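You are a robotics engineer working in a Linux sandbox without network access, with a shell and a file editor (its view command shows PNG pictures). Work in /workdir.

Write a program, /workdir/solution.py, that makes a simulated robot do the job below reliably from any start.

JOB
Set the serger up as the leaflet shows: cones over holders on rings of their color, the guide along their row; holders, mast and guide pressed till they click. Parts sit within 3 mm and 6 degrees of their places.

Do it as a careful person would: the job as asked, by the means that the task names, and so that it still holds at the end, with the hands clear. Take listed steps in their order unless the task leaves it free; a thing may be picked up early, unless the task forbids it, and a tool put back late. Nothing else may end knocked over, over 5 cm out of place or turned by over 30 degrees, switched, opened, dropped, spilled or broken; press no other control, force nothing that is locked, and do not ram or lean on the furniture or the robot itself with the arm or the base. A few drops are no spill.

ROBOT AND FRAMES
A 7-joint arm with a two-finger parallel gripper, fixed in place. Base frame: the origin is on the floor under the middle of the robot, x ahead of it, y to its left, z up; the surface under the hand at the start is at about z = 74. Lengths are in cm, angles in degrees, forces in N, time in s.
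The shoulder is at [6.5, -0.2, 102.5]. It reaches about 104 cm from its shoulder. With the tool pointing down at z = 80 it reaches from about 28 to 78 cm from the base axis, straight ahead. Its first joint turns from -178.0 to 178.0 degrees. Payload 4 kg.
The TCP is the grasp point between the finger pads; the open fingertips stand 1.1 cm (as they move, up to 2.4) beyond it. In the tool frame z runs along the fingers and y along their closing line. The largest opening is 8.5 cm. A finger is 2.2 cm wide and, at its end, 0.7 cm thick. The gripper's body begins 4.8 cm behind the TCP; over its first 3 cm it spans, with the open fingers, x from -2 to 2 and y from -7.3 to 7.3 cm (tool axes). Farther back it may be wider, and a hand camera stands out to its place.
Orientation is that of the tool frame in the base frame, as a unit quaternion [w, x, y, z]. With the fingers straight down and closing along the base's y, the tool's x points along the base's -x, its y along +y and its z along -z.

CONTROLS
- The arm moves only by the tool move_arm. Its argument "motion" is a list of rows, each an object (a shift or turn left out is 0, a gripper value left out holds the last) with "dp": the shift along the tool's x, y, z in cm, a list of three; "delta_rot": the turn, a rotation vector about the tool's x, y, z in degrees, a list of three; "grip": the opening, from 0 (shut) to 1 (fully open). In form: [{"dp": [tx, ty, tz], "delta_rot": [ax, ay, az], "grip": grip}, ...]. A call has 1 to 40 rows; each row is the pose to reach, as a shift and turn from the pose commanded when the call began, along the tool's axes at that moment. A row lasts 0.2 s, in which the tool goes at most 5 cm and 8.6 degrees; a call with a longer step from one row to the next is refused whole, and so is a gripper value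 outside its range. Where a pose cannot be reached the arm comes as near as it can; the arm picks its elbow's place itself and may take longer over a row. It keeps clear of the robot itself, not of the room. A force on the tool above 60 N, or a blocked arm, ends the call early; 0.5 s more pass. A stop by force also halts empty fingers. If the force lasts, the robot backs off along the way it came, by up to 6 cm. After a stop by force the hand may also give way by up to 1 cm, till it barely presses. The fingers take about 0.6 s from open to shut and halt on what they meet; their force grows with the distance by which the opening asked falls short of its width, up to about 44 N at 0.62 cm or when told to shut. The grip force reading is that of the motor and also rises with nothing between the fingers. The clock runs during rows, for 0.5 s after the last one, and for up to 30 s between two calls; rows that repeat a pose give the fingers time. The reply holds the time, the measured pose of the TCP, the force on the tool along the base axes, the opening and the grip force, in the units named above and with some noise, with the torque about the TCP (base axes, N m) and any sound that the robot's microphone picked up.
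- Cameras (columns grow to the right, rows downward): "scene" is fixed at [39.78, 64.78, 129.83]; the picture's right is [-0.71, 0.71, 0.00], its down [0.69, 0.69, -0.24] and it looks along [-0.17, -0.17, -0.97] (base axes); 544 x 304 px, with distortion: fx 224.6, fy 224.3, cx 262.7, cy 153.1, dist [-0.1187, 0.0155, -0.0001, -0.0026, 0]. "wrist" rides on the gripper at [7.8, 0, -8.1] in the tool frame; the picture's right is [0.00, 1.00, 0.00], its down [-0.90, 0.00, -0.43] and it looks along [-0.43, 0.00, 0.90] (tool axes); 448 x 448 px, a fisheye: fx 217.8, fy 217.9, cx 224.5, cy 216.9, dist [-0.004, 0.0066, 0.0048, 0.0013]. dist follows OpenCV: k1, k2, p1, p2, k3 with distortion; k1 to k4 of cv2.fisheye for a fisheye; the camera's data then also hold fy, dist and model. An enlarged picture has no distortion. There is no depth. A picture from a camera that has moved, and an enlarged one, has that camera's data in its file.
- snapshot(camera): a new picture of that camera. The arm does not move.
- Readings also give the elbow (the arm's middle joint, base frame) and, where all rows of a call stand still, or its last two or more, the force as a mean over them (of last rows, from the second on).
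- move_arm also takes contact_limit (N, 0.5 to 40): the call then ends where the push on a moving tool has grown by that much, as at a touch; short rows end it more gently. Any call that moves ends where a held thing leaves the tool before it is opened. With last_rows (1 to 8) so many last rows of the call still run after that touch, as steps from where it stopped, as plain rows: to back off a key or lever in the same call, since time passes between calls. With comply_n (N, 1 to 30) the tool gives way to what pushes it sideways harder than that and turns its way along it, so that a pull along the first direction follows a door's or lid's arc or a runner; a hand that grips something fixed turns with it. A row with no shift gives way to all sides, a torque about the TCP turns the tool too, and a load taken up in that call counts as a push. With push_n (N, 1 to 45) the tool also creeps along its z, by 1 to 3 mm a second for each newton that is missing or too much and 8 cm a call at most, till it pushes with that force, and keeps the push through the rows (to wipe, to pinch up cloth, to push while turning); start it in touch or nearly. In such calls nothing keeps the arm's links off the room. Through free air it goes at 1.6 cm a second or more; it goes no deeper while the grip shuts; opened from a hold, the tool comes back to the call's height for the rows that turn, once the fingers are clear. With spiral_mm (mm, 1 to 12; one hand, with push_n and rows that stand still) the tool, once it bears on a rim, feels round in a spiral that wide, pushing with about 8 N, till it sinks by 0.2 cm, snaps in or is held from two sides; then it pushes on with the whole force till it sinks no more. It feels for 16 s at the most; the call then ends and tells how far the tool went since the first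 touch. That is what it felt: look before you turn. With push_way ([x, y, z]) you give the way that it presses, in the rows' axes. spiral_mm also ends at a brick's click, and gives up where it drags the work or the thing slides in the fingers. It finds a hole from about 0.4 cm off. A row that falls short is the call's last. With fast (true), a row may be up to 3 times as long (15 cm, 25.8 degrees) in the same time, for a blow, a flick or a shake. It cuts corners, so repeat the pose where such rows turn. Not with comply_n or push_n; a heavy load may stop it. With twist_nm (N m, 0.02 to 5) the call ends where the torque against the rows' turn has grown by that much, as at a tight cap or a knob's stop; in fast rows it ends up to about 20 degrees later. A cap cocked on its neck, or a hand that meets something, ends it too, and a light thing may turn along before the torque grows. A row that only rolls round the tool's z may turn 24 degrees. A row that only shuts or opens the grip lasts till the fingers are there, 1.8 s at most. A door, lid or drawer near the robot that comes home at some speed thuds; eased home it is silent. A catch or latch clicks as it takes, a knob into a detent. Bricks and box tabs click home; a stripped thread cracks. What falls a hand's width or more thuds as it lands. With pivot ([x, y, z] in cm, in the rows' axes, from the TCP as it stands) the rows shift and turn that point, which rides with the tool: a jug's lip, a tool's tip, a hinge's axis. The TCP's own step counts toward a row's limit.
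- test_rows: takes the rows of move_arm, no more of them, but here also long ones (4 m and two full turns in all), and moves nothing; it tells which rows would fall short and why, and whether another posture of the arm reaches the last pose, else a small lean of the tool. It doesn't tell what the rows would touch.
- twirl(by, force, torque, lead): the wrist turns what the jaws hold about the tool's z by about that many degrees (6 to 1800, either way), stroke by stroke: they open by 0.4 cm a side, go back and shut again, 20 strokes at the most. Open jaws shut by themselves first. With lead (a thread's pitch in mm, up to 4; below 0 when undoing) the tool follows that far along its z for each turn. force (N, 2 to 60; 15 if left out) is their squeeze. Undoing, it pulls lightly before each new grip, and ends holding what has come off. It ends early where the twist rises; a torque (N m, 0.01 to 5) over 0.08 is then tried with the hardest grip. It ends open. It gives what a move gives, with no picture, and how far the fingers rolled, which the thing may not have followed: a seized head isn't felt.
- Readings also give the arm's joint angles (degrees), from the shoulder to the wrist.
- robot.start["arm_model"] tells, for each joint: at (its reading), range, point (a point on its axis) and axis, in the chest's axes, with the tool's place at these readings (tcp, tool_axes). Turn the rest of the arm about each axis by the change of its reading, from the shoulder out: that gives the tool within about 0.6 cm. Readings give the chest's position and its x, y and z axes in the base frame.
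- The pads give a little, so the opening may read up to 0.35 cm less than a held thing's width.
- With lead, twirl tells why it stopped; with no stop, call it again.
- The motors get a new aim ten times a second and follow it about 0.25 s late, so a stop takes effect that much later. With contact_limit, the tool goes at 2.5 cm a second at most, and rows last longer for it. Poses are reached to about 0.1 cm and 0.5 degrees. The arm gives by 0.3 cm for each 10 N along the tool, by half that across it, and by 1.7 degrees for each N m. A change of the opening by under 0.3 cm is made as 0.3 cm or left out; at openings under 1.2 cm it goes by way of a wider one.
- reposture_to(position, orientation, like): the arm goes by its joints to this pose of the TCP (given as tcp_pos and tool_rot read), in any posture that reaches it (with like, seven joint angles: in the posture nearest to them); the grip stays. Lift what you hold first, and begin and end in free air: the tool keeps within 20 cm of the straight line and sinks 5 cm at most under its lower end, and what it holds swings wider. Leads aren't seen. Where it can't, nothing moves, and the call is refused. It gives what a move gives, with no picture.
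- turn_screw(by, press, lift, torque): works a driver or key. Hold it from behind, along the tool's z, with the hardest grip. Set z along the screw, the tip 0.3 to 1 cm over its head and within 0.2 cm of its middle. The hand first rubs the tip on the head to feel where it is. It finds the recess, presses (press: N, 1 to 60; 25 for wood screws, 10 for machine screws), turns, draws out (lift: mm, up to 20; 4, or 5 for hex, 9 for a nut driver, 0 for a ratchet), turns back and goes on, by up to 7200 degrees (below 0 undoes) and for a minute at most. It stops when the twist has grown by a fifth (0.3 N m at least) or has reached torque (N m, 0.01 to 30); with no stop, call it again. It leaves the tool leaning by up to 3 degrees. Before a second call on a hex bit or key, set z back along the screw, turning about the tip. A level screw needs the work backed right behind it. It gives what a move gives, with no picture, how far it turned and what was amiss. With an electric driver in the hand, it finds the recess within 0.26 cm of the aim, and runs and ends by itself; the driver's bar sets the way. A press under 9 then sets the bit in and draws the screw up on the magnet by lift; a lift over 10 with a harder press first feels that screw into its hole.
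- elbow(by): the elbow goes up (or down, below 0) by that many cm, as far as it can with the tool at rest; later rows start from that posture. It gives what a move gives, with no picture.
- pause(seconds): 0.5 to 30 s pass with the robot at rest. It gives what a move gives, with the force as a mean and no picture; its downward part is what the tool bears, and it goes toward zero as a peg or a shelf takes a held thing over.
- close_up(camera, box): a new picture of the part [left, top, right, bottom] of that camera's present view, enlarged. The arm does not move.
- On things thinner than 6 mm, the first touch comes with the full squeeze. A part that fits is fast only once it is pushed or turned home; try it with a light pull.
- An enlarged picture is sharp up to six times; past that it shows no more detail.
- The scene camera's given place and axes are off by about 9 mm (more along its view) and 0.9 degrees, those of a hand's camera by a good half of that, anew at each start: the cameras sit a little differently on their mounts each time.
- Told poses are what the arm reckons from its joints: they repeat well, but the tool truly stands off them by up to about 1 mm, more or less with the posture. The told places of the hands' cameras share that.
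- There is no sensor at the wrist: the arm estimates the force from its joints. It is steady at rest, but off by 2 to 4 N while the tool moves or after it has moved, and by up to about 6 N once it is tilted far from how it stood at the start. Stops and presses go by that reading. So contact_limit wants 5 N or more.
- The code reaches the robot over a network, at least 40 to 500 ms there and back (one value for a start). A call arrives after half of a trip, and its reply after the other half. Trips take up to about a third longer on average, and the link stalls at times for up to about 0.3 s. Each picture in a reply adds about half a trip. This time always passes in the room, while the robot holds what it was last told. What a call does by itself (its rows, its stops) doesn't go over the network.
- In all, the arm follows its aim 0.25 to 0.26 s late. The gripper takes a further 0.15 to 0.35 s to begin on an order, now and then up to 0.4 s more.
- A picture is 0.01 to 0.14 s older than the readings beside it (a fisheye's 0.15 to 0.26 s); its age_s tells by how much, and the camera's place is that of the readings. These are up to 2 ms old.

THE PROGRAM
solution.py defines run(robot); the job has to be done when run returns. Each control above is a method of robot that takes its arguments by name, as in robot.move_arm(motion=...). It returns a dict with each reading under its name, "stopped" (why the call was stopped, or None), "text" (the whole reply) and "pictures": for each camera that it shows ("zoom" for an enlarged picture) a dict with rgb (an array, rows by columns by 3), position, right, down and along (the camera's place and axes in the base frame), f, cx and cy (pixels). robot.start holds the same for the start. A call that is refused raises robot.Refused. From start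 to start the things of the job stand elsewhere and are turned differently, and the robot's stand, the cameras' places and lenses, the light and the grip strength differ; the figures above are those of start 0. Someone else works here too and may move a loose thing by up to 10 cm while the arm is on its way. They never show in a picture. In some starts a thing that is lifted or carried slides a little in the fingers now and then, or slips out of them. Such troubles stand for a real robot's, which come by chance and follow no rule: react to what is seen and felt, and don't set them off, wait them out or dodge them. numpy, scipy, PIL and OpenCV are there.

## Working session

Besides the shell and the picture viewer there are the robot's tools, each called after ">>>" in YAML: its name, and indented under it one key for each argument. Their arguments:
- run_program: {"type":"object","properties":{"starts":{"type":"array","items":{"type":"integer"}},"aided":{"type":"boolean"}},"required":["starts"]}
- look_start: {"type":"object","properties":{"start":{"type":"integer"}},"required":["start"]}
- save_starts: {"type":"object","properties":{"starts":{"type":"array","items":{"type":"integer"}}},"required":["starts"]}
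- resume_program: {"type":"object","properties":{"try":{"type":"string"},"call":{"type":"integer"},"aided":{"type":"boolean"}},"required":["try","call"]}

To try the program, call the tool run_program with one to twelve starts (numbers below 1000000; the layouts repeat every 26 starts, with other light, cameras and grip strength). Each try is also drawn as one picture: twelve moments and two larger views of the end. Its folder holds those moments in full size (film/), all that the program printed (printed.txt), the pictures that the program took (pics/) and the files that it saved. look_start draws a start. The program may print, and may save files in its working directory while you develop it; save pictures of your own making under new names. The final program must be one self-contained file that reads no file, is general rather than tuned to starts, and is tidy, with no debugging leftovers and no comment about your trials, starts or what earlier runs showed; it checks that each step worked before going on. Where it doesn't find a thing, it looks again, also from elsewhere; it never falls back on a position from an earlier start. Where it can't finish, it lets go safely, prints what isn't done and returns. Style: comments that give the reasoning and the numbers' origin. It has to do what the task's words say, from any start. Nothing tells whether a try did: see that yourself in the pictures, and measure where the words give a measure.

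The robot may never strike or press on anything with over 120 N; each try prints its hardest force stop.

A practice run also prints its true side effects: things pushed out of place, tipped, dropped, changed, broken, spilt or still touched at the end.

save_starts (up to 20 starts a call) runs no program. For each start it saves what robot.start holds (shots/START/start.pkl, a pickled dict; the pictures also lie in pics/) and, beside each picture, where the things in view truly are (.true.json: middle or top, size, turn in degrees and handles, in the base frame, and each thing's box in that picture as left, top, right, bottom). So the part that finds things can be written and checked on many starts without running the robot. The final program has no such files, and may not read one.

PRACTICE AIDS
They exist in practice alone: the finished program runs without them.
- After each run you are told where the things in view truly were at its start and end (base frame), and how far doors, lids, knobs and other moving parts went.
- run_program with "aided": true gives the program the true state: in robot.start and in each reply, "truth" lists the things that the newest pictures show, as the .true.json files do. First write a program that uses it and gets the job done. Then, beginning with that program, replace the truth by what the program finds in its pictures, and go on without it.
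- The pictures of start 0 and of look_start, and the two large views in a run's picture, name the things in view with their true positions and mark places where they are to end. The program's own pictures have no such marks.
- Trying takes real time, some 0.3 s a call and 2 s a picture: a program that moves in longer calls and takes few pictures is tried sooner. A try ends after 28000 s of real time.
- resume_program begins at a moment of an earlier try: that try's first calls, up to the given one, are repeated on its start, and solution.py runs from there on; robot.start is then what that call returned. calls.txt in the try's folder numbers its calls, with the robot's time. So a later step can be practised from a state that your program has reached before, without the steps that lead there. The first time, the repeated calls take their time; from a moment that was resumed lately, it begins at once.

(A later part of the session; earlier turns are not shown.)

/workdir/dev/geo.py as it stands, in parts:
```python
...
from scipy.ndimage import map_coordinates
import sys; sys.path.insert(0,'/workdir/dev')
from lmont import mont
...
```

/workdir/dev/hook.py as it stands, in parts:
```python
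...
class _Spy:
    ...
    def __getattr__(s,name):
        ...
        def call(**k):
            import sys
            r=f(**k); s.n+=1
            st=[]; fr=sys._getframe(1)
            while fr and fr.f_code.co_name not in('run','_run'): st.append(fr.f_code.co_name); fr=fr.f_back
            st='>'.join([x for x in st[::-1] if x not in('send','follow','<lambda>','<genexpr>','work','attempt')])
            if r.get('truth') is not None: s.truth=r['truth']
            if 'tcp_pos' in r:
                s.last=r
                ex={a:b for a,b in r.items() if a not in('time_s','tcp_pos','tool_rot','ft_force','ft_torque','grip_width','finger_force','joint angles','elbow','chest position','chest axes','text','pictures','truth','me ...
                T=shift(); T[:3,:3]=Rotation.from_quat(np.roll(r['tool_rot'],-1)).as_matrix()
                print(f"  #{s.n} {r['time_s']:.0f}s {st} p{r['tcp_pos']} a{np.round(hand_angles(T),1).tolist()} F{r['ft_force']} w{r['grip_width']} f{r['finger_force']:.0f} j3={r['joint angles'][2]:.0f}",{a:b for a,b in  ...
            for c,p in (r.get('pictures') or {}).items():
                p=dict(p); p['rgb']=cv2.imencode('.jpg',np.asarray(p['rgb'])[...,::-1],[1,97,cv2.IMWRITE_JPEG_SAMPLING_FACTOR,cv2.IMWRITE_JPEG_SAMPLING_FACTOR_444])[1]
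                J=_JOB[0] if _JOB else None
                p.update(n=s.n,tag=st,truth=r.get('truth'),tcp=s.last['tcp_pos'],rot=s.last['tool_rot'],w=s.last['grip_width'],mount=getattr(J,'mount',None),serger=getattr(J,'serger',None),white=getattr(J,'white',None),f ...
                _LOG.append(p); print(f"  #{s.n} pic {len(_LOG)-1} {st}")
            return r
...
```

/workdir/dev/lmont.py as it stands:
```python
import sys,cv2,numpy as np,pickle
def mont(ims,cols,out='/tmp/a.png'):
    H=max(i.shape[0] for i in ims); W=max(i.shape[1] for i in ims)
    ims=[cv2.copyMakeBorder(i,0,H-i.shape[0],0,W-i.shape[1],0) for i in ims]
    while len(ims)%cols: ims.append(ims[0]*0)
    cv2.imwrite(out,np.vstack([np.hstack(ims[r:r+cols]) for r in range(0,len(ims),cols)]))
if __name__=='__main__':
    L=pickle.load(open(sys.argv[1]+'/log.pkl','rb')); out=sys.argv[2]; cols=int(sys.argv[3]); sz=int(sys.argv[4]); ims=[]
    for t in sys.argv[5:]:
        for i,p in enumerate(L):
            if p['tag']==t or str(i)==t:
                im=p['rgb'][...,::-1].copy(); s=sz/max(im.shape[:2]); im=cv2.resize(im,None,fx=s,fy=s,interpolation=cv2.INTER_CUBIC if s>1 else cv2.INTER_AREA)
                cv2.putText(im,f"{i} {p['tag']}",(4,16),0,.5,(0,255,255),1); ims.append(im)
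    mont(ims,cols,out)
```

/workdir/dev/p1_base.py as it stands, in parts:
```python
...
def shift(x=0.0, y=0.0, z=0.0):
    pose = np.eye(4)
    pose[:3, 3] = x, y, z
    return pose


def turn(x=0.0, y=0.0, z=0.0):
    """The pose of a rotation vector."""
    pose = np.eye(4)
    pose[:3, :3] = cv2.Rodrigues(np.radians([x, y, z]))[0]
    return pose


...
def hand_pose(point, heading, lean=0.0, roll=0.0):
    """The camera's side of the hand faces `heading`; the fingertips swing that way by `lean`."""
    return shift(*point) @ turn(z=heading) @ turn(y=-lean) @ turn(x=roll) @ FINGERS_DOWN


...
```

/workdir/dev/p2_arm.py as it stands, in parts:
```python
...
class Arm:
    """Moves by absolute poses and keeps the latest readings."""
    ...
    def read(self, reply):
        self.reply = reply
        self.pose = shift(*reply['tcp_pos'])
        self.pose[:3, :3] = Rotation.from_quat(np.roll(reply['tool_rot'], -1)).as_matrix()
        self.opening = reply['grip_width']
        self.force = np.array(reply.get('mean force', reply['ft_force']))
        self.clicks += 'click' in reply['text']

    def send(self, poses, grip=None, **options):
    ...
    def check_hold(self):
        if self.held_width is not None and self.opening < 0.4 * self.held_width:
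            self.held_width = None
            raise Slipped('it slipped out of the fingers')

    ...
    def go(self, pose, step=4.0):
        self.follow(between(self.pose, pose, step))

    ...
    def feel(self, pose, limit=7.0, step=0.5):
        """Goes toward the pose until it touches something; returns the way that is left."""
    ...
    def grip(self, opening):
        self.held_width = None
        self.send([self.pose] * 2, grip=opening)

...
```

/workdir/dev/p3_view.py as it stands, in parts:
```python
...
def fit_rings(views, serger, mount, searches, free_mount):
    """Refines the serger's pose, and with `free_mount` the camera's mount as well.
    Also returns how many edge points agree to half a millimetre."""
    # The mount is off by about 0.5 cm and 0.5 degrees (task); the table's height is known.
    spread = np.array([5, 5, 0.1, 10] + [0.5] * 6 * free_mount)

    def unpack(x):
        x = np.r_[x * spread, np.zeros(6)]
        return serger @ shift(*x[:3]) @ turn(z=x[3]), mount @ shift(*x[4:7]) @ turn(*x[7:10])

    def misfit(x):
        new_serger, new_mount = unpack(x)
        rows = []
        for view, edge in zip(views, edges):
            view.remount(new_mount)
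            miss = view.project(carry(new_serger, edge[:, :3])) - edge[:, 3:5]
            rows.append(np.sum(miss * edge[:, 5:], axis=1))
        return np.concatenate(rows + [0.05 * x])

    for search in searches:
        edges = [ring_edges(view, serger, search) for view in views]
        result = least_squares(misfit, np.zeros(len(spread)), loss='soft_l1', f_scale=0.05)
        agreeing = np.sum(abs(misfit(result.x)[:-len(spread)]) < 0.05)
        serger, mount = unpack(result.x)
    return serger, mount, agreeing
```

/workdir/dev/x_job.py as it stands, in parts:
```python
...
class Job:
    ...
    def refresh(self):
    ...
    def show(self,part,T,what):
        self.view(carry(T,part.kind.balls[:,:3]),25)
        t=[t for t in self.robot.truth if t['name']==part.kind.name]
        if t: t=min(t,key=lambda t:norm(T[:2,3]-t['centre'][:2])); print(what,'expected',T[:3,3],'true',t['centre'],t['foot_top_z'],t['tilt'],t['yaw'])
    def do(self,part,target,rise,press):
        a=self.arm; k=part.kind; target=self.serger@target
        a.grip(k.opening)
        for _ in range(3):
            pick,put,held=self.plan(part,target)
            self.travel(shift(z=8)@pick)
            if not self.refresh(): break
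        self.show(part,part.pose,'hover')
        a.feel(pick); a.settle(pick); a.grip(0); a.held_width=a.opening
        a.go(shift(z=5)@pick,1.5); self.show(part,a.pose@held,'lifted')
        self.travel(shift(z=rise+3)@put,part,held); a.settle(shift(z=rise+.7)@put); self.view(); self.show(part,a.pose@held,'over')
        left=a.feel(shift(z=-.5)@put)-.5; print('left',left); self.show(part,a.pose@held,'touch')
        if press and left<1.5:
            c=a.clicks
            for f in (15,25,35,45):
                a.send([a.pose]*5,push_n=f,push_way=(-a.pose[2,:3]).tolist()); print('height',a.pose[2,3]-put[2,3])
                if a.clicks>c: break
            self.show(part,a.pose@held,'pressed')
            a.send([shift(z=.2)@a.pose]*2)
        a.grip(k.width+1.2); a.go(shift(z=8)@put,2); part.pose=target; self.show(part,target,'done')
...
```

```bash
cd /workdir; cut -c1-330 $(ls -d runs/* | tail -1)/printed.txt | grep -v ' pic ' | head -80
```

```text
  #1 2s setup p[44.95, -9.37, 118.03] a[-179.9, -0.0, 0.0] F[0.0, -3.2, 0.9] w8.52 f0 j3=19  
  #2 11s setup>unwind p[46.78, 19.06, 116.51] a[24.9, 19.9, -0.0] F[-0.2, -1.8, 0.6] w8.52 f0 j3=-11  
  #3 12s setup p[46.77, 18.91, 116.5] a[24.9, 19.9, -0.0] F[1.0, -2.1, 0.5] w8.52 f0 j3=-10  
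  #5 15s setup>go p[45.64, 26.33, 111.44] a[10.5, 25.2, -0.1] F[-1.0, -1.5, -0.7] w8.52 f0 j3=6  
  #7 20s setup>go p[50.21, 34.87, 106.69] a[-80.2, 9.8, -0.2] F[0.5, -4.1, 0.7] w8.52 f0 j3=18  
  #9 24s setup>go p[40.59, 24.84, 105.11] a[0.3, 30.2, -0.2] F[-0.1, -1.6, 1.1] w8.52 f0 j3=8  
  #11 29s setup>go p[51.7, 18.5, 106.14] a[94.9, 15.3, -0.2] F[-0.1, -1.2, 1.7] w8.52 f0 j3=-6  
serger [51.2  21.08 73.76] -0.01038739736660847 [-0.23 -0.08 -0.01] [ 0.2  -0.04  0.05] 1137
  #13 34s setup>go p[44.82, 63.66, 114.99] a[58.7, 29.6, -0.0] F[-0.4, -2.7, 1.0] w8.52 f0 j3=5  
  #16 38s setup>go p[52.2, 39.07, 115.14] a[40.4, 30.3, -0.0] F[0.0, -2.1, 0.1] w8.52 f0 j3=8  
  #19 42s setup>go p[36.96, 21.43, 115.05] a[34.4, 29.8, -0.0] F[0.4, -3.8, 1.9] w8.52 f0 j3=9  
  #22 46s setup>go p[43.74, -16.17, 115.14] a[-23.4, 29.9, 0.4] F[0.9, -1.2, 1.1] w8.52 f0 j3=35  
serger cone yellow [-7.61 24.62  0.24]
serger cone red [ 1.7  13.02  0.24]
serger cone green [-18.6   22.82   0.24]
serger cone blue [12.39 37.22  0.24]
trim catcher  [ -3.59 -45.38   0.24]
cone holder  [-7.9  14.72  0.24]
cone holder  [-21.1   -4.68   0.24]
cone holder  [ 0.99 39.72  0.24]
cone holder  [16.6  18.83  0.24]
thread mast  [ 6.99 25.32  1.04]
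mast block  [ 6.99 25.32  0.24]
thread guide  [  2.51 -34.68   0.24]
  #25 50s do>grip p[43.75, -16.12, 115.14] a[-23.4, 29.9, 0.3] F[0.9, -1.3, 1.1] w4.2 f0 j3=35  
plan cone holder 47.10471424496867 [40. -0. -0.] [30. -0. -0.] 2.8761078918130583 1.2528919237650702
travel z (np.float64(99.15379943247909), np.float64(4.389811245006401)) 0
  #26 55s do>travel p[43.27, 35.65, 87.05] a[39.9, -0.1, -0.2] F[-1.9, -1.8, -0.8] w4.24 f0 j3=14  
  #27 56s do>travel p[43.28, 35.94, 87.1] a[39.9, -0.0, -0.1] F[-0.6, -2.2, 0.7] w4.2 f0 j3=14  
hover expected [43.3 35.8 74. ] true [43.3, 35.8, 76.0] [74.0, 78.0] 0 160.0
  #30 62s do>feel p[43.3, 35.74, 79.17] a[40.3, 0.1, 0.2] F[0.7, -1.3, 1.1] w4.2 f0 j3=11 {'contact_limit': 7.0} 
  #31 63s do>settle>go p[43.31, 35.85, 79.21] a[39.9, -0.2, -0.2] F[-0.3, -1.8, 1.6] w4.2 f0 j3=12  
  #32 64s do>settle>go p[43.3, 35.76, 79.13] a[39.9, 0.2, 0.2] F[0.5, -1.4, 0.9] w4.2 f0 j3=11  
  #33 66s do>settle>go p[43.32, 35.83, 79.1] a[39.9, 0.2, 0.2] F[1.4, -1.4, -0.7] w4.2 f0 j3=11  
  #34 67s do>grip p[43.33, 35.79, 79.1] a[40.2, -0.1, -0.1] F[1.3, -3.3, 0.3] w2.32 f46 j3=12  
  #35 69s do>go p[43.33, 35.83, 84.24] a[39.8, -0.0, -0.1] F[0.4, -0.3, 0.4] w2.32 f46 j3=14  
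lifted expected [43.33 35.82 79.09] true [43.3, 35.8, 81.1] [79.1, 83.1] 0 159.0
travel z (np.float64(92.24), np.float64(1.7678588629798018)) 0
  #37 73s do>travel p[62.63, 21.04, 90.01] a[30.3, 0.2, 0.3] F[0.2, -1.6, 0.6] w2.28 f46 j3=16  
  #38 75s do>settle>go p[62.58, 21.1, 87.74] a[29.7, -0.1, -0.1] F[-0.1, -1.7, 0.9] w2.28 f46 j3=16  
  #39 76s do>settle>go p[62.6, 21.09, 87.89] a[30.2, -0.0, -0.1] F[-1.0, -0.7, 0.3] w2.28 f46 j3=16  
  #40 77s do>settle>go p[62.6, 21.1, 87.73] a[30.2, -0.1, 0.0] F[1.4, -0.4, 0.7] w2.28 f46 j3=16  
over expected [62.59 21.1  82.58] true [62.6, 21.0, 84.7] [82.7, 86.7] 0 149.0
  #43 82s do>feel p[62.66, 21.09, 84.42] a[30.2, -0.1, -0.1] F[0.1, -2.1, -3.1] w2.24 f46 j3=16 {'contact_limit': 7.0} {'stopped': "stopped in row 9: the force on the tool changed by as much as was asked; the commanded pose now lies on the row's line, as far along as the tool got", 'stopped in row 9': "the force on the tool chan
left 2.3100264384626943
touch expected [62.65 21.08 79.27] true [62.7, 21.0, 81.3] [79.3, 83.4] 1 144.0
  #45 84s do>grip p[62.66, 21.1, 84.44] a[30.2, -0.1, -0.1] F[0.3, -2.3, 1.1] w3.52 f0 j3=16  
  #46 86s do>go p[62.54, 21.03, 90.3] a[29.7, 0.1, 0.3] F[1.0, -2.3, 0.0] w3.52 f0 j3=16  
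done expected [62.6  21.08 76.96] true [62.7, 21.0, 81.3] [79.3, 83.4] 1 144.0
  #48 88s do>grip p[62.53, 21.02, 90.29] a[29.7, 0.3, 0.2] F[0.7, -0.8, 0.1] w4.24 f0 j3=16  
plan cone holder 46.89003207072522 [34. -0. -0.] [30. -0. -0.] 2.712168477519516 1.2528919237650702
travel z (np.float64(99.15379943247909), np.float64(1.9416742604378905)) 0
  #49 92s do>travel p[30.08, 16.32, 87.18] a[34.0, 0.1, -0.0] F[-0.4, -2.0, 1.1] w4.24 f0 j3=11  
hover expected [30.1 16.4 74. ] true [30.1, 16.4, 76.0] [74.0, 78.0] 0 -26.0
  #52 98s do>feel p[30.07, 16.37, 79.14] a[34.0, 0.1, -0.0] F[0.0, -1.9, 1.0] w4.24 f0 j3=8 {'contact_limit': 7.0} 
  #53 100s do>settle>go p[30.22, 16.47, 79.17] a[34.0, -0.2, 0.3] F[0.0, -2.9, 1.8] w4.24 f0 j3=7  
  #54 101s do>settle>go p[30.02, 16.35, 79.18] a[33.8, -0.2, -0.4] F[0.1, -2.0, -0.1] w4.24 f0 j3=8  
  #55 102s do>settle>go p[30.11, 16.41, 79.12] a[34.4, 0.1, -0.0] F[0.1, -2.1, -0.6] w4.24 f0 j3=8  
  #56 104s do>grip p[30.1, 16.4, 79.12] a[34.4, 0.1, -0.0] F[0.1, -2.2, -0.6] w2.32 f46 j3=8  
  #57 106s do>go p[30.16, 16.4, 84.14] a[33.9, -0.0, 0.3] F[0.1, -3.0, 0.3] w2.32 f46 j3=11  
lifted expected [30.14 16.42 78.99] true [30.1, 16.4, 81.0] [79.0, 83.0] 0 -27.0
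travel z (np.float64(96.14), np.float64(1.5502207154773804)) 0
  #59 110s do>travel p[54.99, 21.06, 90.16] a[30.0, 0.1, -0.0] F[-0.2, -1.9, -0.8] w2.32 f46 j3=16  
  #60 112s do>settle>go p[54.95, 21.06, 87.76] a[30.0, 0.1, -0.0] F[0.0, -1.9, 1.1] w2.32 f46 j3=16  
  #61 113s do>settle>go p[54.94, 21.07, 87.78] a[30.0, 0.1, -0.0] F[0.0, -1.9, 1.1] w2.32 f46 j3=16  
  #62 114s do>settle>go p[55.04, 21.14, 87.89] a[30.0, -0.0, -0.0] F[-0.3, -3.1, 1.7] w2.32 f46 j3=16  
over expected [55.04 21.14 82.74] true [55.0, 21.1, 84.8] [82.8, 86.8] 0 -31.0
  #65 119s do>feel p[55.05, 21.08, 84.62] a[30.0, -0.0, -0.1] F[-1.2, -1.6, 0.6] w2.24 f46 j3=15 {'contact_limit': 7.0} {'stopped': "stopped in row 9: the force on the tool changed by as much as was asked; the commanded pose now lies on the row's line, as far along as the tool got", 'stopped in row 9': "the force on the tool cha
left 2.5097708380056174
touch expected [55.05 21.07 79.47] true [55.1, 21.0, 81.5] [79.5, 83.5] 1 -36.0
  #67 121s do>grip p[55.05, 21.1, 84.72] a[30.0, -0.0, -0.1] F[0.5, -2.1, 1.1] w3.52 f0 j3=15  
  #68 123s do>go p[54.99, 21.04, 90.17] a[30.0, -0.3, 0.2] F[0.3, -0.8, -0.3] w3.52 f0 j3=15  
done expected [55.   21.08 76.96] true [55.1, 21.0, 81.5] [79.5, 83.5] 1 -36.0
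  #70 126s do>grip p[54.99, 21.05, 90.14] a[30.0, -0.3, 0.2] F[0.3, -0.8, -0.3] w4.24 f0 j3=15  
plan cone holder 91.77134014256058 [54. 20. -0.] [-0. 20. -0.] 4.923943187082388 1.1984717874872817
travel z (np.float64(103.35886588299292), np.float64(1.9042378205992638)) 0
  #71 131s do>travel p[51.97, 60.36, 87.4] a[53.6, 20.0, -0.0] F[-0.3, -1.3, -1.2] w4.24 f0 j3=10  
  #72 132s do>travel p[51.93, 60.31, 87.26] a[54.0, 19.9, 0.1] F[0.6, -3.2, 1.2] w4.24 f0 j3=9  
hover expected [52.2 60.8 74. ] true [52.2, 60.8, 76.0] [74.0, 78.0] 0 129.0
  #75 137s do>feel p[51.82, 60.33, 79.37] a[54.1, 19.9, 0.0] F[0.8, -2.2, 1.0] w4.24 f0 j3=8 {'contact_limit': 7.0} 
```

```bash
cd /workdir && python3 - <<'E'
import re
s=open('dev/hook.py').read()
s=s.replace("and not a.startswith('joints allow') and b is not None}","and not a.startswith(('joints allow','stopped in')) and b is not None}\n                if 'stopped' in ex: ex['stopped']=ex['stopped'].replace('the force on the tool changed by as much as was asked','TOUCH').split('; the commanded')[0]")
open('dev/hook.py','w').write(s)
E
grep -v ' pic ' runs/008_start5/printed.txt | tail -n +81 | grep -v 'settle>' | cut -c1-200 | tail -62; tail -5 runs/008_start5/printed.txt | cut -c1-600
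```

```text
  #123 221s do>travel p[61.85, 21.44, 93.72] a[-30.1, 30.2, -0.0] F[0.8, -0.9, 1.0] w4.8 f45 j3=32  
over expected [62.54 21.15 82.62] true [62.6, 21.2, 88.2] [82.6, 93.8] 0 45.0
  #129 230s do>feel p[61.96, 21.35, 87.35] a[-30.5, 30.1, 0.4] F[1.7, -0.4, 2.4] w4.8 f46 j3=32 {'contact_limit': 7.0} {'stopped': "stopped in row 10: the force on the tool changed by as much as was a
left 1.5633854457396916
touch expected [62.68 20.99 78.52] true [62.7, 21.0, 84.1] [78.5, 89.7] 0 45.0
  #131 232s do>grip p[61.97, 21.45, 87.36] a[-30.2, 30.3, -0.2] F[1.6, -3.6, 1.8] w6.12 f0 j3=32  
  #132 234s do>go p[61.92, 21.38, 93.83] a[-30.0, 30.0, 0.4] F[1.9, -1.3, -1.3] w6.12 f0 j3=32  
done expected [62.6  21.08 76.96] true [62.7, 21.1, 84.1] [78.4, 89.7] 0 45.0
  #134 237s do>grip p[61.91, 21.37, 93.79] a[-29.9, 30.0, 0.2] F[1.8, -1.3, -1.3] w6.6 f0 j3=32  
plan serger cone 11.638533244907237 [55. -0. -0.] [45. -0. -0.] 4.761347384635416 1.9003208663669975
travel z (np.float64(90.59839128603718), np.float64(2.7427480224278105)) 0
  #135 241s do>travel p[32.6, 43.99, 90.66] a[54.8, 0.2, 0.2] F[0.3, -2.1, 0.8] w6.6 f0 j3=-8  
hover expected [32.6 43.9 74. ] true [32.6, 43.9, 79.6] [74.0, 85.2] 0 130.0
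  #138 247s do>feel p[32.61, 43.83, 82.54] a[55.2, -0.3, 0.0] F[0.3, -1.1, 1.6] w6.6 f0 j3=-8 {'contact_limit': 7.0} 
  #142 253s do>grip p[32.53, 43.83, 82.59] a[55.2, -0.2, -0.0] F[-1.0, -0.7, 1.7] w4.88 f45 j3=-8  
  #143 255s do>go p[32.59, 43.98, 87.59] a[55.2, -0.2, -0.0] F[-0.7, -2.4, -0.1] w4.88 f46 j3=-8  
lifted expected [32.58 43.96 78.99] true [32.7, 44.0, 84.6] [79.0, 90.2] 0 130.0
travel z (np.float64(95.59), np.float64(1.900000000000006)) 0
  #145 259s do>travel p[54.98, 20.87, 93.4] a[44.7, 0.2, 0.4] F[1.3, -3.9, 2.0] w4.8 f42 j3=-5  
over expected [55.09 21.1  82.7 ] true [55.2, 21.1, 88.3] [82.6, 93.9] 1 117.0
  #151 267s do>feel p[54.97, 20.98, 87.19] a[45.2, 0.3, 0.0] F[1.1, -2.0, 0.5] w4.8 f42 j3=-3 {'contact_limit': 7.0} {'stopped': "stopped in row 10: the force on the tool changed by as much as was ask
left 1.637213377225224
touch expected [55.   21.01 78.59] true [55.1, 21.0, 84.2] [78.6, 89.8] 0 117.0
  #153 270s do>grip p[54.97, 21.04, 87.27] a[45.2, 0.3, 0.0] F[-0.6, -1.2, 1.1] w6.16 f0 j3=-3  
  #154 272s do>go p[54.98, 21.12, 93.58] a[44.7, -0.4, 0.0] F[-0.6, -2.7, -0.8] w6.16 f0 j3=-3  
done expected [55.   21.08 76.96] true [55.1, 21.1, 84.1] [78.5, 89.8] 0 117.0
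  #156 274s do>grip p[54.98, 21.11, 93.56] a[44.7, -0.4, 0.0] F[-0.6, -2.7, -0.8] w6.64 f0 j3=-3  
plan serger cone 9.246277535906696 [40. -0. -0.] [150.  -0.  -0.] 2.687279677527958 2.0912062012720876
travel z (np.float64(90.59839128603718), np.float64(2.304172478938071)) 0
  #157 277s do>travel p[52.89, 34.12, 90.55] a[40.5, 0.0, 0.1] F[-1.0, -2.5, -0.4] w6.64 f0 j3=-2  
hover expected [52.9 34.1 74. ] true [52.9, 34.1, 79.6] [74.0, 85.2] 0 -110.0
  #160 282s do>feel p[52.98, 34.09, 82.64] a[39.5, 0.3, -0.2] F[-3.1, -3.1, 1.5] w6.64 f0 j3=-2 {'contact_limit': 7.0} 
  #162 286s do>grip p[52.83, 34.09, 82.63] a[40.1, -0.0, 0.3] F[-2.1, -2.2, 0.7] w4.96 f46 j3=-2  
  #163 287s do>go p[52.9, 34.07, 87.61] a[40.1, -0.0, -0.1] F[-1.0, -2.5, -0.6] w4.96 f46 j3=-2  
lifted expected [52.91 34.05 79.01] true [52.9, 34.0, 84.6] [79.0, 90.2] 0 -110.0
travel z (np.float64(99.61), np.float64(1.8999999999999988)) 0
  #165 290s do>travel p[52.44, 32.41, 99.65] a[53.7, -0.2, -0.3] F[1.1, -0.9, 0.2] w3.84 f1 j3=-6  {'stopped': 'stopped in row 6: the held thing left the tool; the commanded pose is now the measured o
cpu 4
                                                                                                                                                                                                        
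Traceback (most recent call last):
  File "solution.py", line 619, in run
    try: _run(_Spy(robot))
         ~~~~^^^^^^^^^^^^^
  File "solution.py", line 583, in run
    Job(robot).work()
    ~~~~~~~~~~~~~~~^^
  File "solution.py", line 576, in work
    for c,x in list(zip(COLOURS,RING_X))[::-1]: self.do([p for p in self.parts if p.colour==c][0],shift(x,0,PLATE),5,False)
                                                ~~~~~~~^^^^^^^^^^^^^^^^^^^^^^^^^^^^^^^^^^^^^^^^^^^^^^^^^^^^^^^^^^^^^^^^^^^^
  File "solution.py", line 562, in do
    self.travel(shift(z=rise+3)@put,part,held); a.settle(shift(z=rise+.7)@put); self.view(); self.show(part,a.pose@held,'over')
    ~~~~~~~~~~~^^^^^^^^^^^^^^^^^^^^^^^^^^^^^^^
  File "solution.py", line 487, in travel
    print('travel z',best[2:],best[0]); a.follow(best[1])
                                        ~~~~~~~~^^^^^^^^^
  File "solution.py", line 263, in follow
    raise Setback(f"the arm stopped short ({self.reply['stopped'] or 'out of reach'})")
<run_path>.Setback: the arm stopped short (stopped in row 6: the held thing left the tool; the commanded pose is now the measured one)
    print('travel z',best[2:],best[0]); a.follow(best[1])
                                        ~~~~~~~~^^^^^^^^^
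  File "solution.py", line 263, in follow
    raise Setback(f"the arm stopped short ({self.reply['stopped'] or 'out of reach'})")
<run_path>.Setback: the arm stopped short (stopped in row 6: the held thing left the tool; the commanded pose is now the measured one)
```

```bash
cd /workdir && cat > dev/pm.py <<'E'
import sys,cv2,numpy as np,pickle
sys.path.insert(0,'/workdir/dev')
from lmont import mont
L=pickle.load(open(sys.argv[1]+'/log.pkl','rb')); cols=int(sys.argv[2]); sz=int(sys.argv[3]); ims=[]
for t in sys.argv[4:]:
    for i,p in enumerate(L):
        if (t in p['tag']) or str(i)==t or ('-' in t and t[0].isdigit() and int(t.split('-')[0])<=i<=int(t.split('-')[1])):
            im=cv2.imdecode(p['rgb'],1); s=sz/max(im.shape[:2]); im=cv2.resize(im,None,fx=s,fy=s,interpolation=cv2.INTER_CUBIC if s>1 else cv2.INTER_AREA)
            for u,ok in p.get('fits',[]):
                for q,o in zip(u,ok): cv2.circle(im,tuple(np.round(np.clip((q+.5)*s-.5,-99,9999)).astype(int)),1,(0,255,0) if o else (0,0,255),-1)
            cv2.putText(im,f"{i} {p['tag'][-int(sz/9):]}",(4,14),0,.45,(0,255,255),1); ims.append(im)
mont(ims,cols,'/tmp/a.png')
E
python3 dev/pm.py runs/008_start5 4 400 13-18 41-46
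```

```text
(no output)
```

View /tmp/a.png

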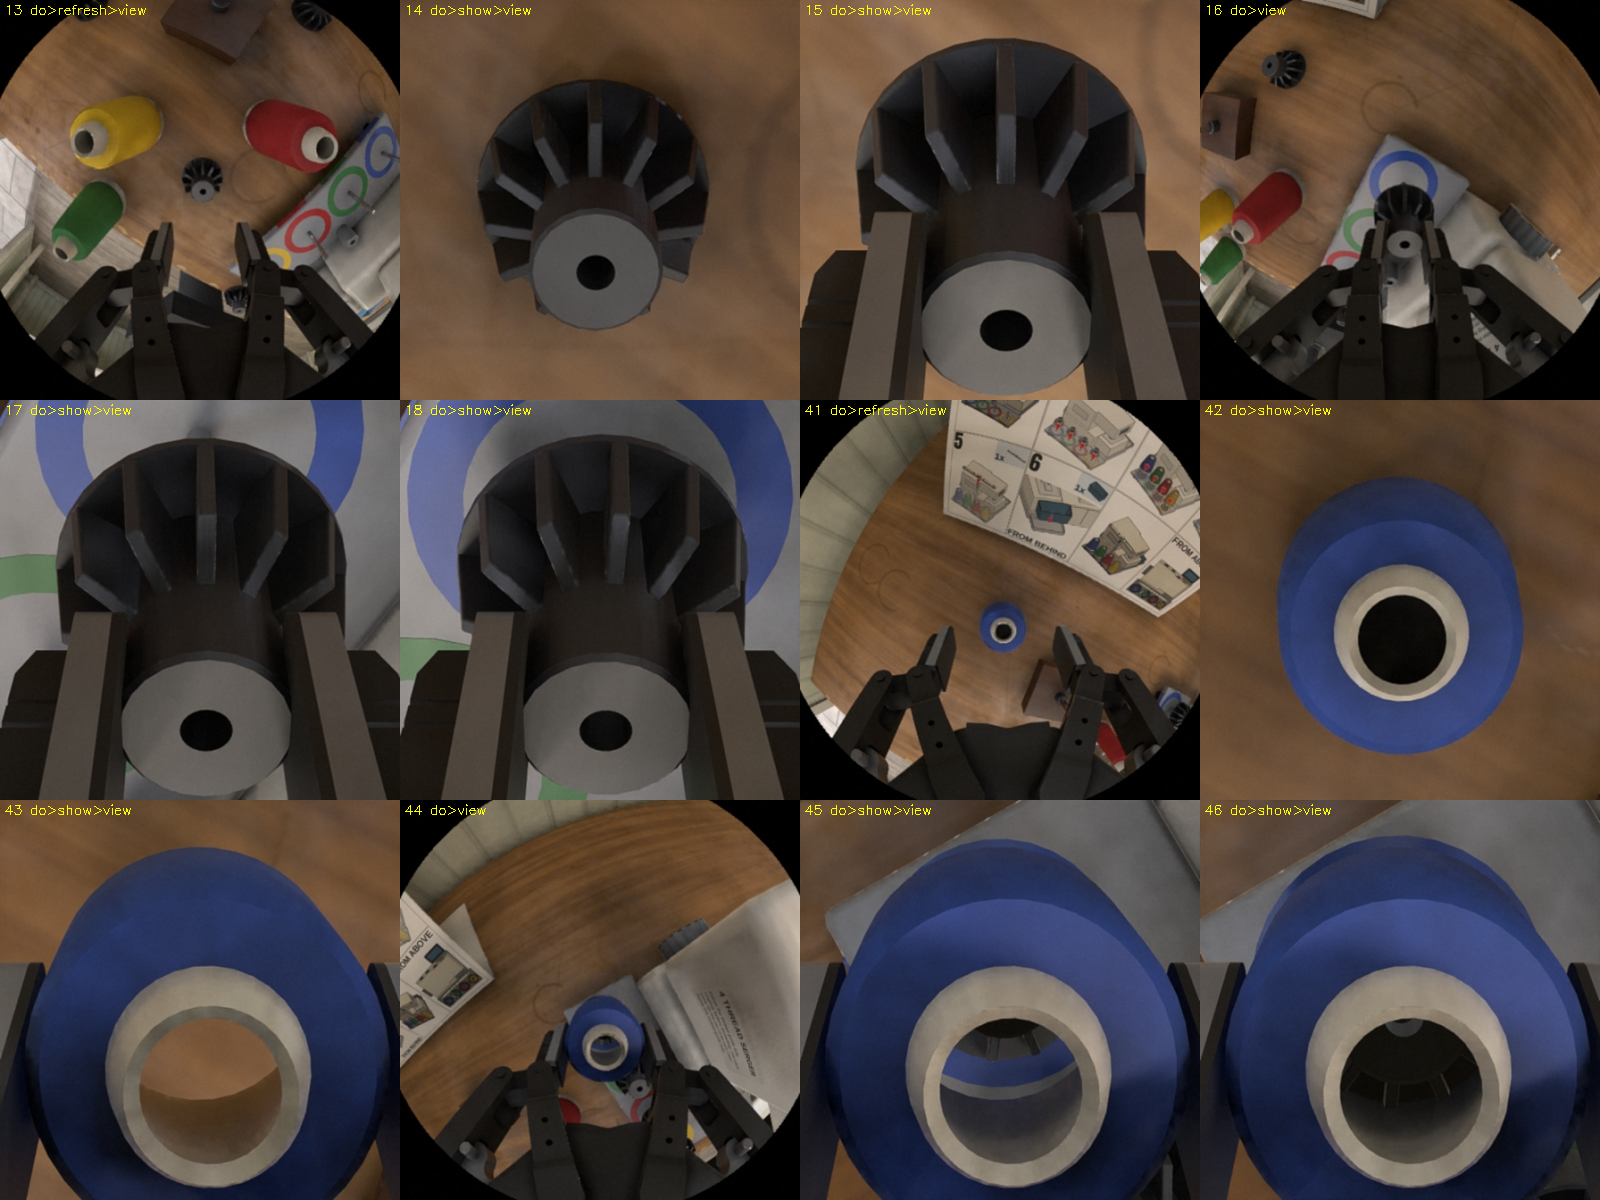

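```bash
cd /workdir && python3 - <<'E'
def sub(f,a,b):
    s=open(f).read(); assert a in s,a; open(f,'w').write(s.replace(a,b))
sub('dev/p3_view.py',"np.array([5, 5, 0.1, 10] + [0.5] * 6 * free_mount)","np.array([5, 5, 10] + [0.5] * 6 * free_mount)")
sub('dev/p3_view.py',"serger @ shift(*x[:3]) @ turn(z=x[3]), mount @ shift(*x[4:7]) @ turn(*x[7:10])","serger @ shift(*x[:2]) @ turn(z=x[2]), mount @ shift(*x[3:6]) @ turn(*x[6:9])")
sub('dev/p2_arm.py',"""        if self.held_width is not None and self.opening < 0.4 * self.held_width:
""","""        if self.held_width is None:
            return
        if 'left the tool' in (self.reply['stopped'] or '') or self.opening < 0.4 * self.held_width:
""")
sub('dev/x_job.py',"if press and left<1.5:","if press and left<rise-.4:")
sub('dev/x_job.py',"""    def do(self,part,target,rise,press):
""","""    def do(self,part,*a):
        for _ in range(3):
            try: return self.do1(part,*a)
            except Slipped:
                print('SLIPPED',part.kind.name); self.robot.pause(seconds=2); self.refresh(); self.show(part,part.pose,'fallen')
                t=[t for t in self.robot.truth if t['name']==part.kind.name]
                if any(x['tilt']>5 for x in t): print('TIPPED',t); self.arm.grip(4); return
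    def do1(self,part,target,rise,press):
""")
E
cat dev/p1_base.py dev/p2_arm.py dev/p3_view.py dev/x_job.py dev/hook.py > solution.py
```

```text
(no output)
```

>>> run_program:
  starts: [5,7]
  aided: true

```text
start 5: the program crashed; ended at 98 s after 52 calls; force stops 0; side effects: none; picture: runs/009_start5/film.png
truly, at the start (base frame, cm): serger cone middle [43.6, 45.7, 79.6], turned -133.0 degrees; serger cone middle [52.9, 34.1, 79.6], turned -110.0 degrees; serger cone middle [32.6, 43.9, 79.6], turned 130.0 degrees; serger cone middle [63.6, 58.3, 79.6], turned 103.0 degrees; trim catcher middle [47.6, -24.3, 76.5], turned -144.0 degrees; cone holder middle [43.3, 35.8, 76.0], turned 160.0 degrees; cone holder middle [30.1, 16.4, 76.0], turned -26.0 degrees; cone holder middle [52.2, 60.8, 76.0], turned 129.0 degrees; cone holder middle [67.8, 39.9, 76.0], turned 42.0 degrees; thread mast middle [58.2, 46.4, 87.0], turned -81.0 degrees; thread guide middle [53.7, -13.6, 75.2], turned 2.0 degrees
truly, at the end (base frame, cm): serger cone middle [43.6, 45.7, 79.6], turned -133.0 degrees; serger cone middle [52.9, 34.1, 79.6], turned -110.0 degrees; serger cone middle [32.6, 43.9, 79.6], turned 130.0 degrees; serger cone middle [63.6, 58.3, 79.6], turned 103.0 degrees; trim catcher middle [47.6, -24.3, 76.5], turned -144.0 degrees; cone holder middle [62.7, 21.0, 79.2], turned 143.0 degrees; cone holder middle [30.1, 16.4, 76.0], turned -26.0 degrees; cone holder middle [52.2, 60.8, 76.0], turned 129.0 degrees; cone holder middle [67.8, 39.9, 76.0], turned 42.0 degrees; thread mast middle [58.2, 46.4, 87.0], turned -81.0 degrees; thread guide middle [53.7, -13.6, 75.2], turned 2.0 degrees; mast block middle [58.2, 46.4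, 75.7], turned -81.0 degrees; leaflet middle [85.4, 54.6, 87.3], turned -86.0 degrees
                                                                                                                                                                                                                                                                                                                                                                                                                                                                                                                                                                                                                                                                                                                                                                                                                                                                                                                                                                                                                                                                                                                                                                                                                                                                                                                              
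Traceback (most recent call last):
  File "solution.py", line 629, in run
    try: _run(_Spy(robot))
         ~~~~^^^^^^^^^^^^^
  File "solution.py", line 592, in run
    Job(robot).work()
    ~~~~~~~~~~~~~~~^^
  File "solution.py", line 584, in work
    for p,x in zip(H,RING_X[::-1]): self.do(p,shift(x,0,PLATE),5,True)
                                    ~~~~~~~^^^^^^^^^^^^^^^^^^^^^^^^^^^
  File "solution.py", line 556, in do
    try: return self.do1(part,*a)
                ~~~~~~~~^^^^^^^^^
  File "solution.py", line 580, in do1
    a.grip(k.width+1.2); a.go(shift(z=8)@put,2); part.pose=target; self.show(part,target,'done')
                         ~~~~^^^^^^^^^^^^^^^^^^
  File "solution.py", line 268, in go
    self.follow(between(self.pose, pose, step))
    ~~~~~~~~~~~^^^^^^^^^^^^^^^^^^^^^^^^^^^^^^^^
  File "solution.py", line 265, in follow
    raise Setback(f"the arm stopped short ({self.reply['stopped'] or 'out of reach'})")
<run_path>.Setback: the arm stopped short (out of reach)

start 7: the program crashed; ended at 91 s after 51 calls; force stops 0; side effects: none; picture: runs/009_start7/film.png
truly, at the start (base frame, cm): serger cone middle [58.0, 53.4, 79.6], turned -15.0 degrees; serger cone middle [34.2, 44.9, 79.6], turned -23.0 degrees; serger cone middle [48.1, 43.3, 79.6], turned 94.0 degrees; serger cone middle [40.9, 35.0, 79.6], turned 2.0 degrees; trim catcher middle [38.8, -32.2, 76.5], turned -129.0 degrees; cone holder middle [33.9, 23.7, 76.0], turned 129.0 degrees; cone holder middle [47.4, 26.6, 76.0], turned 9.0 degrees; cone holder middle [51.0, 18.1, 76.0], turned 3.0 degrees; cone holder middle [60.3, 19.4, 76.0], turned 37.0 degrees; thread mast middle [57.9, 32.2, 87.0], turned -67.0 degrees; thread guide middle [49.6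, -21.5, 75.2], turned 12.0 degrees; mast block middle [57.9, 32.2, 75.7], turned -67.0 degrees
truly, at the end (base frame, cm): serger cone middle [58.0, 53.4, 79.6], turned -15.0 degrees; serger cone middle [34.2, 44.9, 79.6], turned -23.0 degrees; serger cone middle [48.1, 43.3, 79.6], turned 94.0 degrees; serger cone middle [40.9, 35.0, 79.6], turned 2.0 degrees; trim catcher middle [38.8, -32.2, 76.5], turned -129.0 degrees; cone holder middle [62.7, 11.0, 79.2], turned 119.0 degrees; cone holder middle [47.4, 26.6, 76.0], turned 9.0 degrees; cone holder middle [51.0, 18.1, 76.0], turned 3.0 degrees; cone holder middle [60.3, 19.4, 76.0], turned 37.0 degrees; thread mast middle [57.9, 32.2, 87.0], turned -67.0 degrees; leaflet middle [78.4, 30.1, 87.3], turned -88.0 degrees; mast block middle [57.9, 32.2, 75.7], turned -67.0 degrees
                                                                                                                                                                                                                                                                                                                                                                                                                                                                                                                                                                                                                                                                                                                                                                                                                                                                                                                                                                                                                                                                                                                                                                                                                                                                                                                              
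Traceback (most recent call last):
  File "solution.py", line 629, in run
    try: _run(_Spy(robot))
         ~~~~^^^^^^^^^^^^^
  File "solution.py", line 592, in run
    Job(robot).work()
    ~~~~~~~~~~~~~~~^^
  File "solution.py", line 584, in work
    for p,x in zip(H,RING_X[::-1]): self.do(p,shift(x,0,PLATE),5,True)
                                    ~~~~~~~^^^^^^^^^^^^^^^^^^^^^^^^^^^
  File "solution.py", line 556, in do
    try: return self.do1(part,*a)
                ~~~~~~~~^^^^^^^^^
  File "solution.py", line 580, in do1
    a.grip(k.width+1.2); a.go(shift(z=8)@put,2); part.pose=target; self.show(part,target,'done')
                         ~~~~^^^^^^^^^^^^^^^^^^
  File "solution.py", line 268, in go
    self.follow(between(self.pose, pose, step))
    ~~~~~~~~~~~^^^^^^^^^^^^^^^^^^^^^^^^^^^^^^^^
  File "solution.py", line 265, in follow
    raise Setback(f"the arm stopped short ({self.reply['stopped'] or 'out of reach'})")
<run_path>.Setback: the arm stopped short (out of reach)
```

```bash
cd /workdir; grep -E 'push_n|height|left|SLIP|MOVED|TIPP|pressed|done|plan|fallen|touch|over' runs/009_start5/printed.txt | sed 's/ j3=[-0-9]*//' | cut -c1-250 | head -120
```

```text
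plan cone holder 47.109425166156065 [40. -0. -0.] [30. -0. -0.] 2.8761078918130583 1.2528919237650697
hover expected [43.3 35.8 74. ] true [43.3, 35.8, 76.0] [74.0, 78.0] 0 160.0
over expected [62.62 21.2  82.83] true [62.6, 21.1, 84.8] [82.8, 86.8] 0 144.0
left 1.83713764302128
touch expected [62.7  21.1  79.04] true [62.7, 21.0, 81.0] [79.0, 83.1] 1 143.0
  #45 85s do>do1 p[62.71, 21.14, 84.03] a[30.0, 0.3, -0.2] F[-4.3, -1.4, 14.0] w2.24 f46 {'push_n': 15} 
height 1.6762005675209082
  #46 87s do>do1 p[62.74, 21.12, 83.26] a[30.1, 0.4, -0.1] F[-5.2, -3.1, 19.2] w2.2 f46 {'push_n': 25} 
height 0.9062005675209122
  #47 89s do>do1 p[62.77, 21.13, 82.09] a[30.1, 0.9, -0.1] F[-10.0, -6.8, 33.3] w2.2 f46 {'push_n': 35} {'heard': 'snap'}
height -0.26379943247908955
  #48 91s do>do1 p[62.94, 21.2, 81.57] a[30.0, 0.7, -0.1] F[-12.1, -4.7, 44.4] w2.2 f45 {'push_n': 45} 
height -0.7837994324790998
pressed expected [63.   21.23 76.42] true [62.7, 21.0, 79.2] [77.2, 81.2] 0 143.0
    a.grip(k.width+1.2); a.go(shift(z=8)@put,2); part.pose=target; self.show(part,target,'done')
```

```bash
cd /workdir && grep -E '^serger \[|#(3[4-9]|4|5)[0-9]* ' runs/009_start5/printed.txt | grep -v pic| cut -c1-250; grep -E '^serger \[|#(4|5)[0-9] |expected' runs/009_start7/printed.txt | grep -v pic| cut -c1-250
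```

```text
  #5 15s setup>go p[45.68, 26.25, 111.36] a[10.1, 24.8, -0.3] F[-0.9, -1.8, -0.2] w8.52 f0 j3=7  
serger [51.22 21.07 74.  ] 0.1477079014765698 [-0.25  0.04 -0.21] [ 0.35  0.03 -0.11] 1138
  #34 68s do>do1>grip p[43.35, 35.76, 79.22] a[40.1, 0.2, 0.3] F[-1.1, -2.3, 0.9] w2.28 f46 j3=14  
  #35 70s do>do1>go p[43.26, 35.85, 84.19] a[40.2, 0.3, 0.0] F[1.5, 0.7, 1.0] w2.28 f46 j3=15  
  #37 74s do>do1>travel p[62.6, 21.06, 90.32] a[29.9, -0.2, -0.2] F[-1.1, -1.9, 1.7] w2.24 f46 j3=20  
  #38 75s do>do1>settle>go p[62.61, 21.08, 88.07] a[29.9, -0.2, -0.2] F[-1.7, -1.0, 1.6] w2.24 f46 j3=19  
  #39 77s do>do1>settle>go p[62.62, 21.07, 88.12] a[30.4, 0.1, 0.2] F[-0.5, -0.5, 1.5] w2.24 f46 j3=19  
  #40 78s do>do1>settle>go p[62.63, 21.18, 87.98] a[30.4, 0.1, 0.2] F[0.1, -0.6, 1.5] w2.24 f46 j3=19  
  #43 82s do>do1>feel p[62.68, 21.12, 84.19] a[30.0, 0.1, -0.3] F[2.1, 0.5, -4.5] w2.24 f46 j3=18 {'contact_limit': 7.0} {'stopped': 'stopped in row 10: TOUCH'}
  #45 85s do>do1 p[62.71, 21.14, 84.03] a[30.0, 0.3, -0.2] F[-4.3, -1.4, 14.0] w2.24 f46 j3=18 {'push_n': 15} 
  #46 87s do>do1 p[62.74, 21.12, 83.26] a[30.1, 0.4, -0.1] F[-5.2, -3.1, 19.2] w2.2 f46 j3=18 {'push_n': 25} 
  #47 89s do>do1 p[62.77, 21.13, 82.09] a[30.1, 0.9, -0.1] F[-10.0, -6.8, 33.3] w2.2 f46 j3=18 {'push_n': 35} {'heard': 'snap'}
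  #48 91s do>do1 p[62.94, 21.2, 81.57] a[30.0, 0.7, -0.1] F[-12.1, -4.7, 44.4] w2.2 f45 j3=17 {'push_n': 45} 
  #50 93s do>do1 p[62.94, 21.2, 81.57] a[30.1, 0.7, -0.1] F[-10.7, -4.3, 41.8] w2.2 f46 j3=17  
  #51 96s do>do1>grip p[62.94, 21.2, 81.58] a[30.1, 0.6, -0.0] F[-1.3, -1.0, 1.9] w3.52 f0 j3=17  
  #52 98s do>do1>go p[62.35, 20.99, 87.44] a[30.0, -0.6, -0.3] F[0.0, -0.9, -0.6] w3.52 f0 j3=18  
serger [51.32 11.04 74.  ] -0.09314603334760496 [0.36 0.06 0.25] [-0.5   0.73  0.51] 1043
hover expected [33.9 23.7 74. ] true [33.9, 23.7, 76.0] [74.0, 78.0] 0 129.0
lifted expected [33.93 23.73 79.04] true [33.9, 23.8, 81.0] [79.0, 83.0] 0 128.0
over expected [62.68 11.05 82.94] true [62.7, 11.0, 84.9] [82.9, 87.0] 0 119.0
  #42 76s do>do1>feel p[62.68, 11.04, 84.52] a[29.4, -0.4, -0.1] F[-1.2, -0.1, -2.7] w2.4 f44 j3=34 {'contact_limit': 7.0} {'stopped': 'stopped in row 9: TOUCH'}
touch expected [62.66 11.01 79.37] true [62.7, 11.0, 81.4] [79.3, 83.4] 1 119.0
  #44 78s do>do1 p[62.73, 11.04, 84.03] a[29.4, -0.4, -0.0] F[-7.2, -1.2, 13.3] w2.4 f44 j3=34 {'push_n': 15} 
  #45 80s do>do1 p[62.71, 11.03, 83.88] a[30.0, 0.1, -0.0] F[-10.6, -2.3, 23.9] w2.4 f43 j3=33 {'push_n': 25} 
  #46 82s do>do1 p[62.69, 11.01, 82.32] a[30.0, 0.3, 0.1] F[-15.1, -2.0, 31.1] w2.4 f44 j3=33 {'push_n': 35} {'heard': 'snap'}
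  #47 84s do>do1 p[62.9, 11.14, 81.56] a[30.1, 0.4, 0.0] F[-14.3, -0.3, 44.9] w2.4 f44 j3=32 {'push_n': 45} 
pressed expected [62.93 11.16 76.41] true [62.7, 11.0, 79.2] [77.2, 81.2] 0 119.0
  #49 86s do>do1 p[62.9, 11.14, 81.56] a[30.1, 0.4, 0.0] F[-12.9, -0.8, 41.4] w2.4 f44 j3=32  
  #50 88s do>do1>grip p[62.9, 11.14, 81.56] a[30.0, 0.3, 0.1] F[0.1, 0.2, 0.9] w3.56 f0 j3=32  
  #51 91s do>do1>go p[62.58, 10.93, 87.65] a[30.0, -0.4, -0.2] F[-0.4, -0.7, 0.5] w3.56 f0 j3=33  
```

```bash
cd /workdir && cat > dev/x2.py <<'E'
class Job:
    def __init__(s,r): pass
def run(robot):
    a=Arm(robot)
    a.send([a.pose]*10,push_n=35); print(a.reply['text'])
    robot.pause(seconds=1)
    a.send([a.pose]*3,push_n=45)
    a.send([a.pose]*3)
    a.grip(3.5); print(a.reply['text'])
    a.send([a.pose]*3)
    for i in range(5): a.send([shift(z=1)@a.pose]*2)
    a.send([a.pose]*3)
    T=hand_pose((62.65,21.1,82.4),30)
    a.go(T); a.grip(0); a.send([a.pose]*5,push_n=45); a.send([a.pose]*5,push_n=3); a.send([a.pose]*5,push_n=3); a.grip(3.5); a.send([shift(z=2)@a.pose]*2)
    a.go(T); a.grip(0); a.feel(shift(z=-2)@T,40,.3); print(a.reply['text']); a.send([a.pose]*3); a.grip(3.5); a.send([shift(z=2)@a.pose]*2)
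    a.go(T); a.grip(0); a.send([shift(z=-z)@T for z in(.3,.6,.9,1.2,1.2)]); a.send([shift(z=1.2)@a.pose]*2); a.grip(3.5); a.send([shift(z=2)@a.pose]*2)
    a.go(T); a.grip(0); a.send([a.pose]*8,push_n=45,comply_n=3); a.send([a.pose]*8,push_n=3,comply_n=3); a.grip(3.5); a.send([shift(z=2)@a.pose]*2)
E
cat dev/p1_base.py dev/p2_arm.py dev/p3_view.py dev/x2.py dev/hook.py > solution.py
```

```text
(no output)
```

>>> resume_program:
  try: "009_start5"
  call: 43
  aided: true

```text
start 5: the program ran to its end; ended at 149 s after 37 calls; force stops 0; side effects: none; picture: runs/010_start5/film.png
truly, at the start (base frame, cm): serger cone middle [43.6, 45.7, 79.6], turned -133.0 degrees; serger cone middle [52.9, 34.1, 79.6], turned -110.0 degrees; serger cone middle [32.6, 43.9, 79.6], turned 130.0 degrees; serger cone middle [63.6, 58.3, 79.6], turned 103.0 degrees; trim catcher middle [47.6, -24.3, 76.5], turned -144.0 degrees; cone holder middle [43.3, 35.8, 76.0], turned 160.0 degrees; cone holder middle [30.1, 16.4, 76.0], turned -26.0 degrees; cone holder middle [52.2, 60.8, 76.0], turned 129.0 degrees; cone holder middle [67.8, 39.9, 76.0], turned 42.0 degrees; thread mast middle [58.2, 46.4, 87.0], turned -81.0 degrees; thread guide middle [53.7, -13.6, 75.2], turned 2.0 degrees
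truly, at the end (base frame, cm): serger cone middle [43.6, 45.7, 79.6], turned -133.0 degrees; serger cone middle [52.9, 34.1, 79.6], turned -110.0 degrees; serger cone middle [32.6, 43.9, 79.6], turned 130.0 degrees; serger cone middle [63.6, 58.3, 79.6], turned 103.0 degrees; trim catcher middle [47.6, -24.3, 76.5], turned -144.0 degrees; cone holder middle [62.7, 21.0, 79.2], turned 143.0 degrees; cone holder middle [30.1, 16.4, 76.0], turned -26.0 degrees; cone holder middle [52.2, 60.8, 76.0], turned 129.0 degrees; cone holder middle [67.8, 39.9, 76.0], turned 42.0 degrees; thread mast middle [58.2, 46.4, 87.0], turned -81.0 degrees; thread guide middle [53.7, -13.6, 75.2], turned 2.0 degrees; mast block middle [58.2, 46.4, 75.7], turned -81.0 degrees; leaflet middle [85.4, 54.6, 87.3], turned -86.0 degrees
6, -3.1, 0.9] w2.2 f46 j3=16  
  #28 132s  p[62.65, 21.08, 82.41] a[29.7, 0.2, -0.2] F[-4.8, -6.3, 18.0] w2.2 f46 j3=16  
  #29 134s  p[62.65, 21.09, 82.41] a[29.7, 0.1, -0.1] F[1.3, -4.5, 1.6] w2.2 f46 j3=16  
  #30 135s grip p[62.61, 21.15, 82.36] a[29.7, -0.3, 0.2] F[-0.2, -1.0, 0.8] w3.52 f0 j3=16  
  #31 136s  p[62.6, 21.15, 84.4] a[29.7, -0.2, 0.1] F[0.9, -0.7, -1.8] w3.52 f0 j3=16  
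  #32 138s go p[62.66, 21.1, 82.42] a[30.1, 0.2, 0.2] F[0.6, -2.7, 0.4] w3.52 f0 j3=15  
  #33 140s grip p[62.67, 21.09, 82.42] a[30.1, 0.1, 0.1] F[1.0, -2.7, 0.6] w2.2 f46 j3=15  
  #34 142s  p[62.82, 21.15, 81.66] a[30.0, 1.2, -0.1] F[-4.3, -3.7, 42.2] w2.2 f45 j3=15 {'push_n': 45, 'comply_n': 3} 
  #35 145s  p[62.82, 21.15, 81.66] a[30.1, 0.9, -0.1] F[4.3, -0.7, 4.0] w2.2 f46 j3=15 {'push_n': 3, 'comply_n': 3} 
  #36 147s grip p[62.82, 21.15, 81.66] a[30.1, 0.9, -0.1] F[0.4, -1.5, 1.2] w3.52 f0 j3=15  
  #37 149s  p[62.54, 21.03, 83.33] a[30.1, 0.5, 0.2] F[-1.0, -0.4, 0.3] w3.52 f0 j3=15  
cpu 1
```

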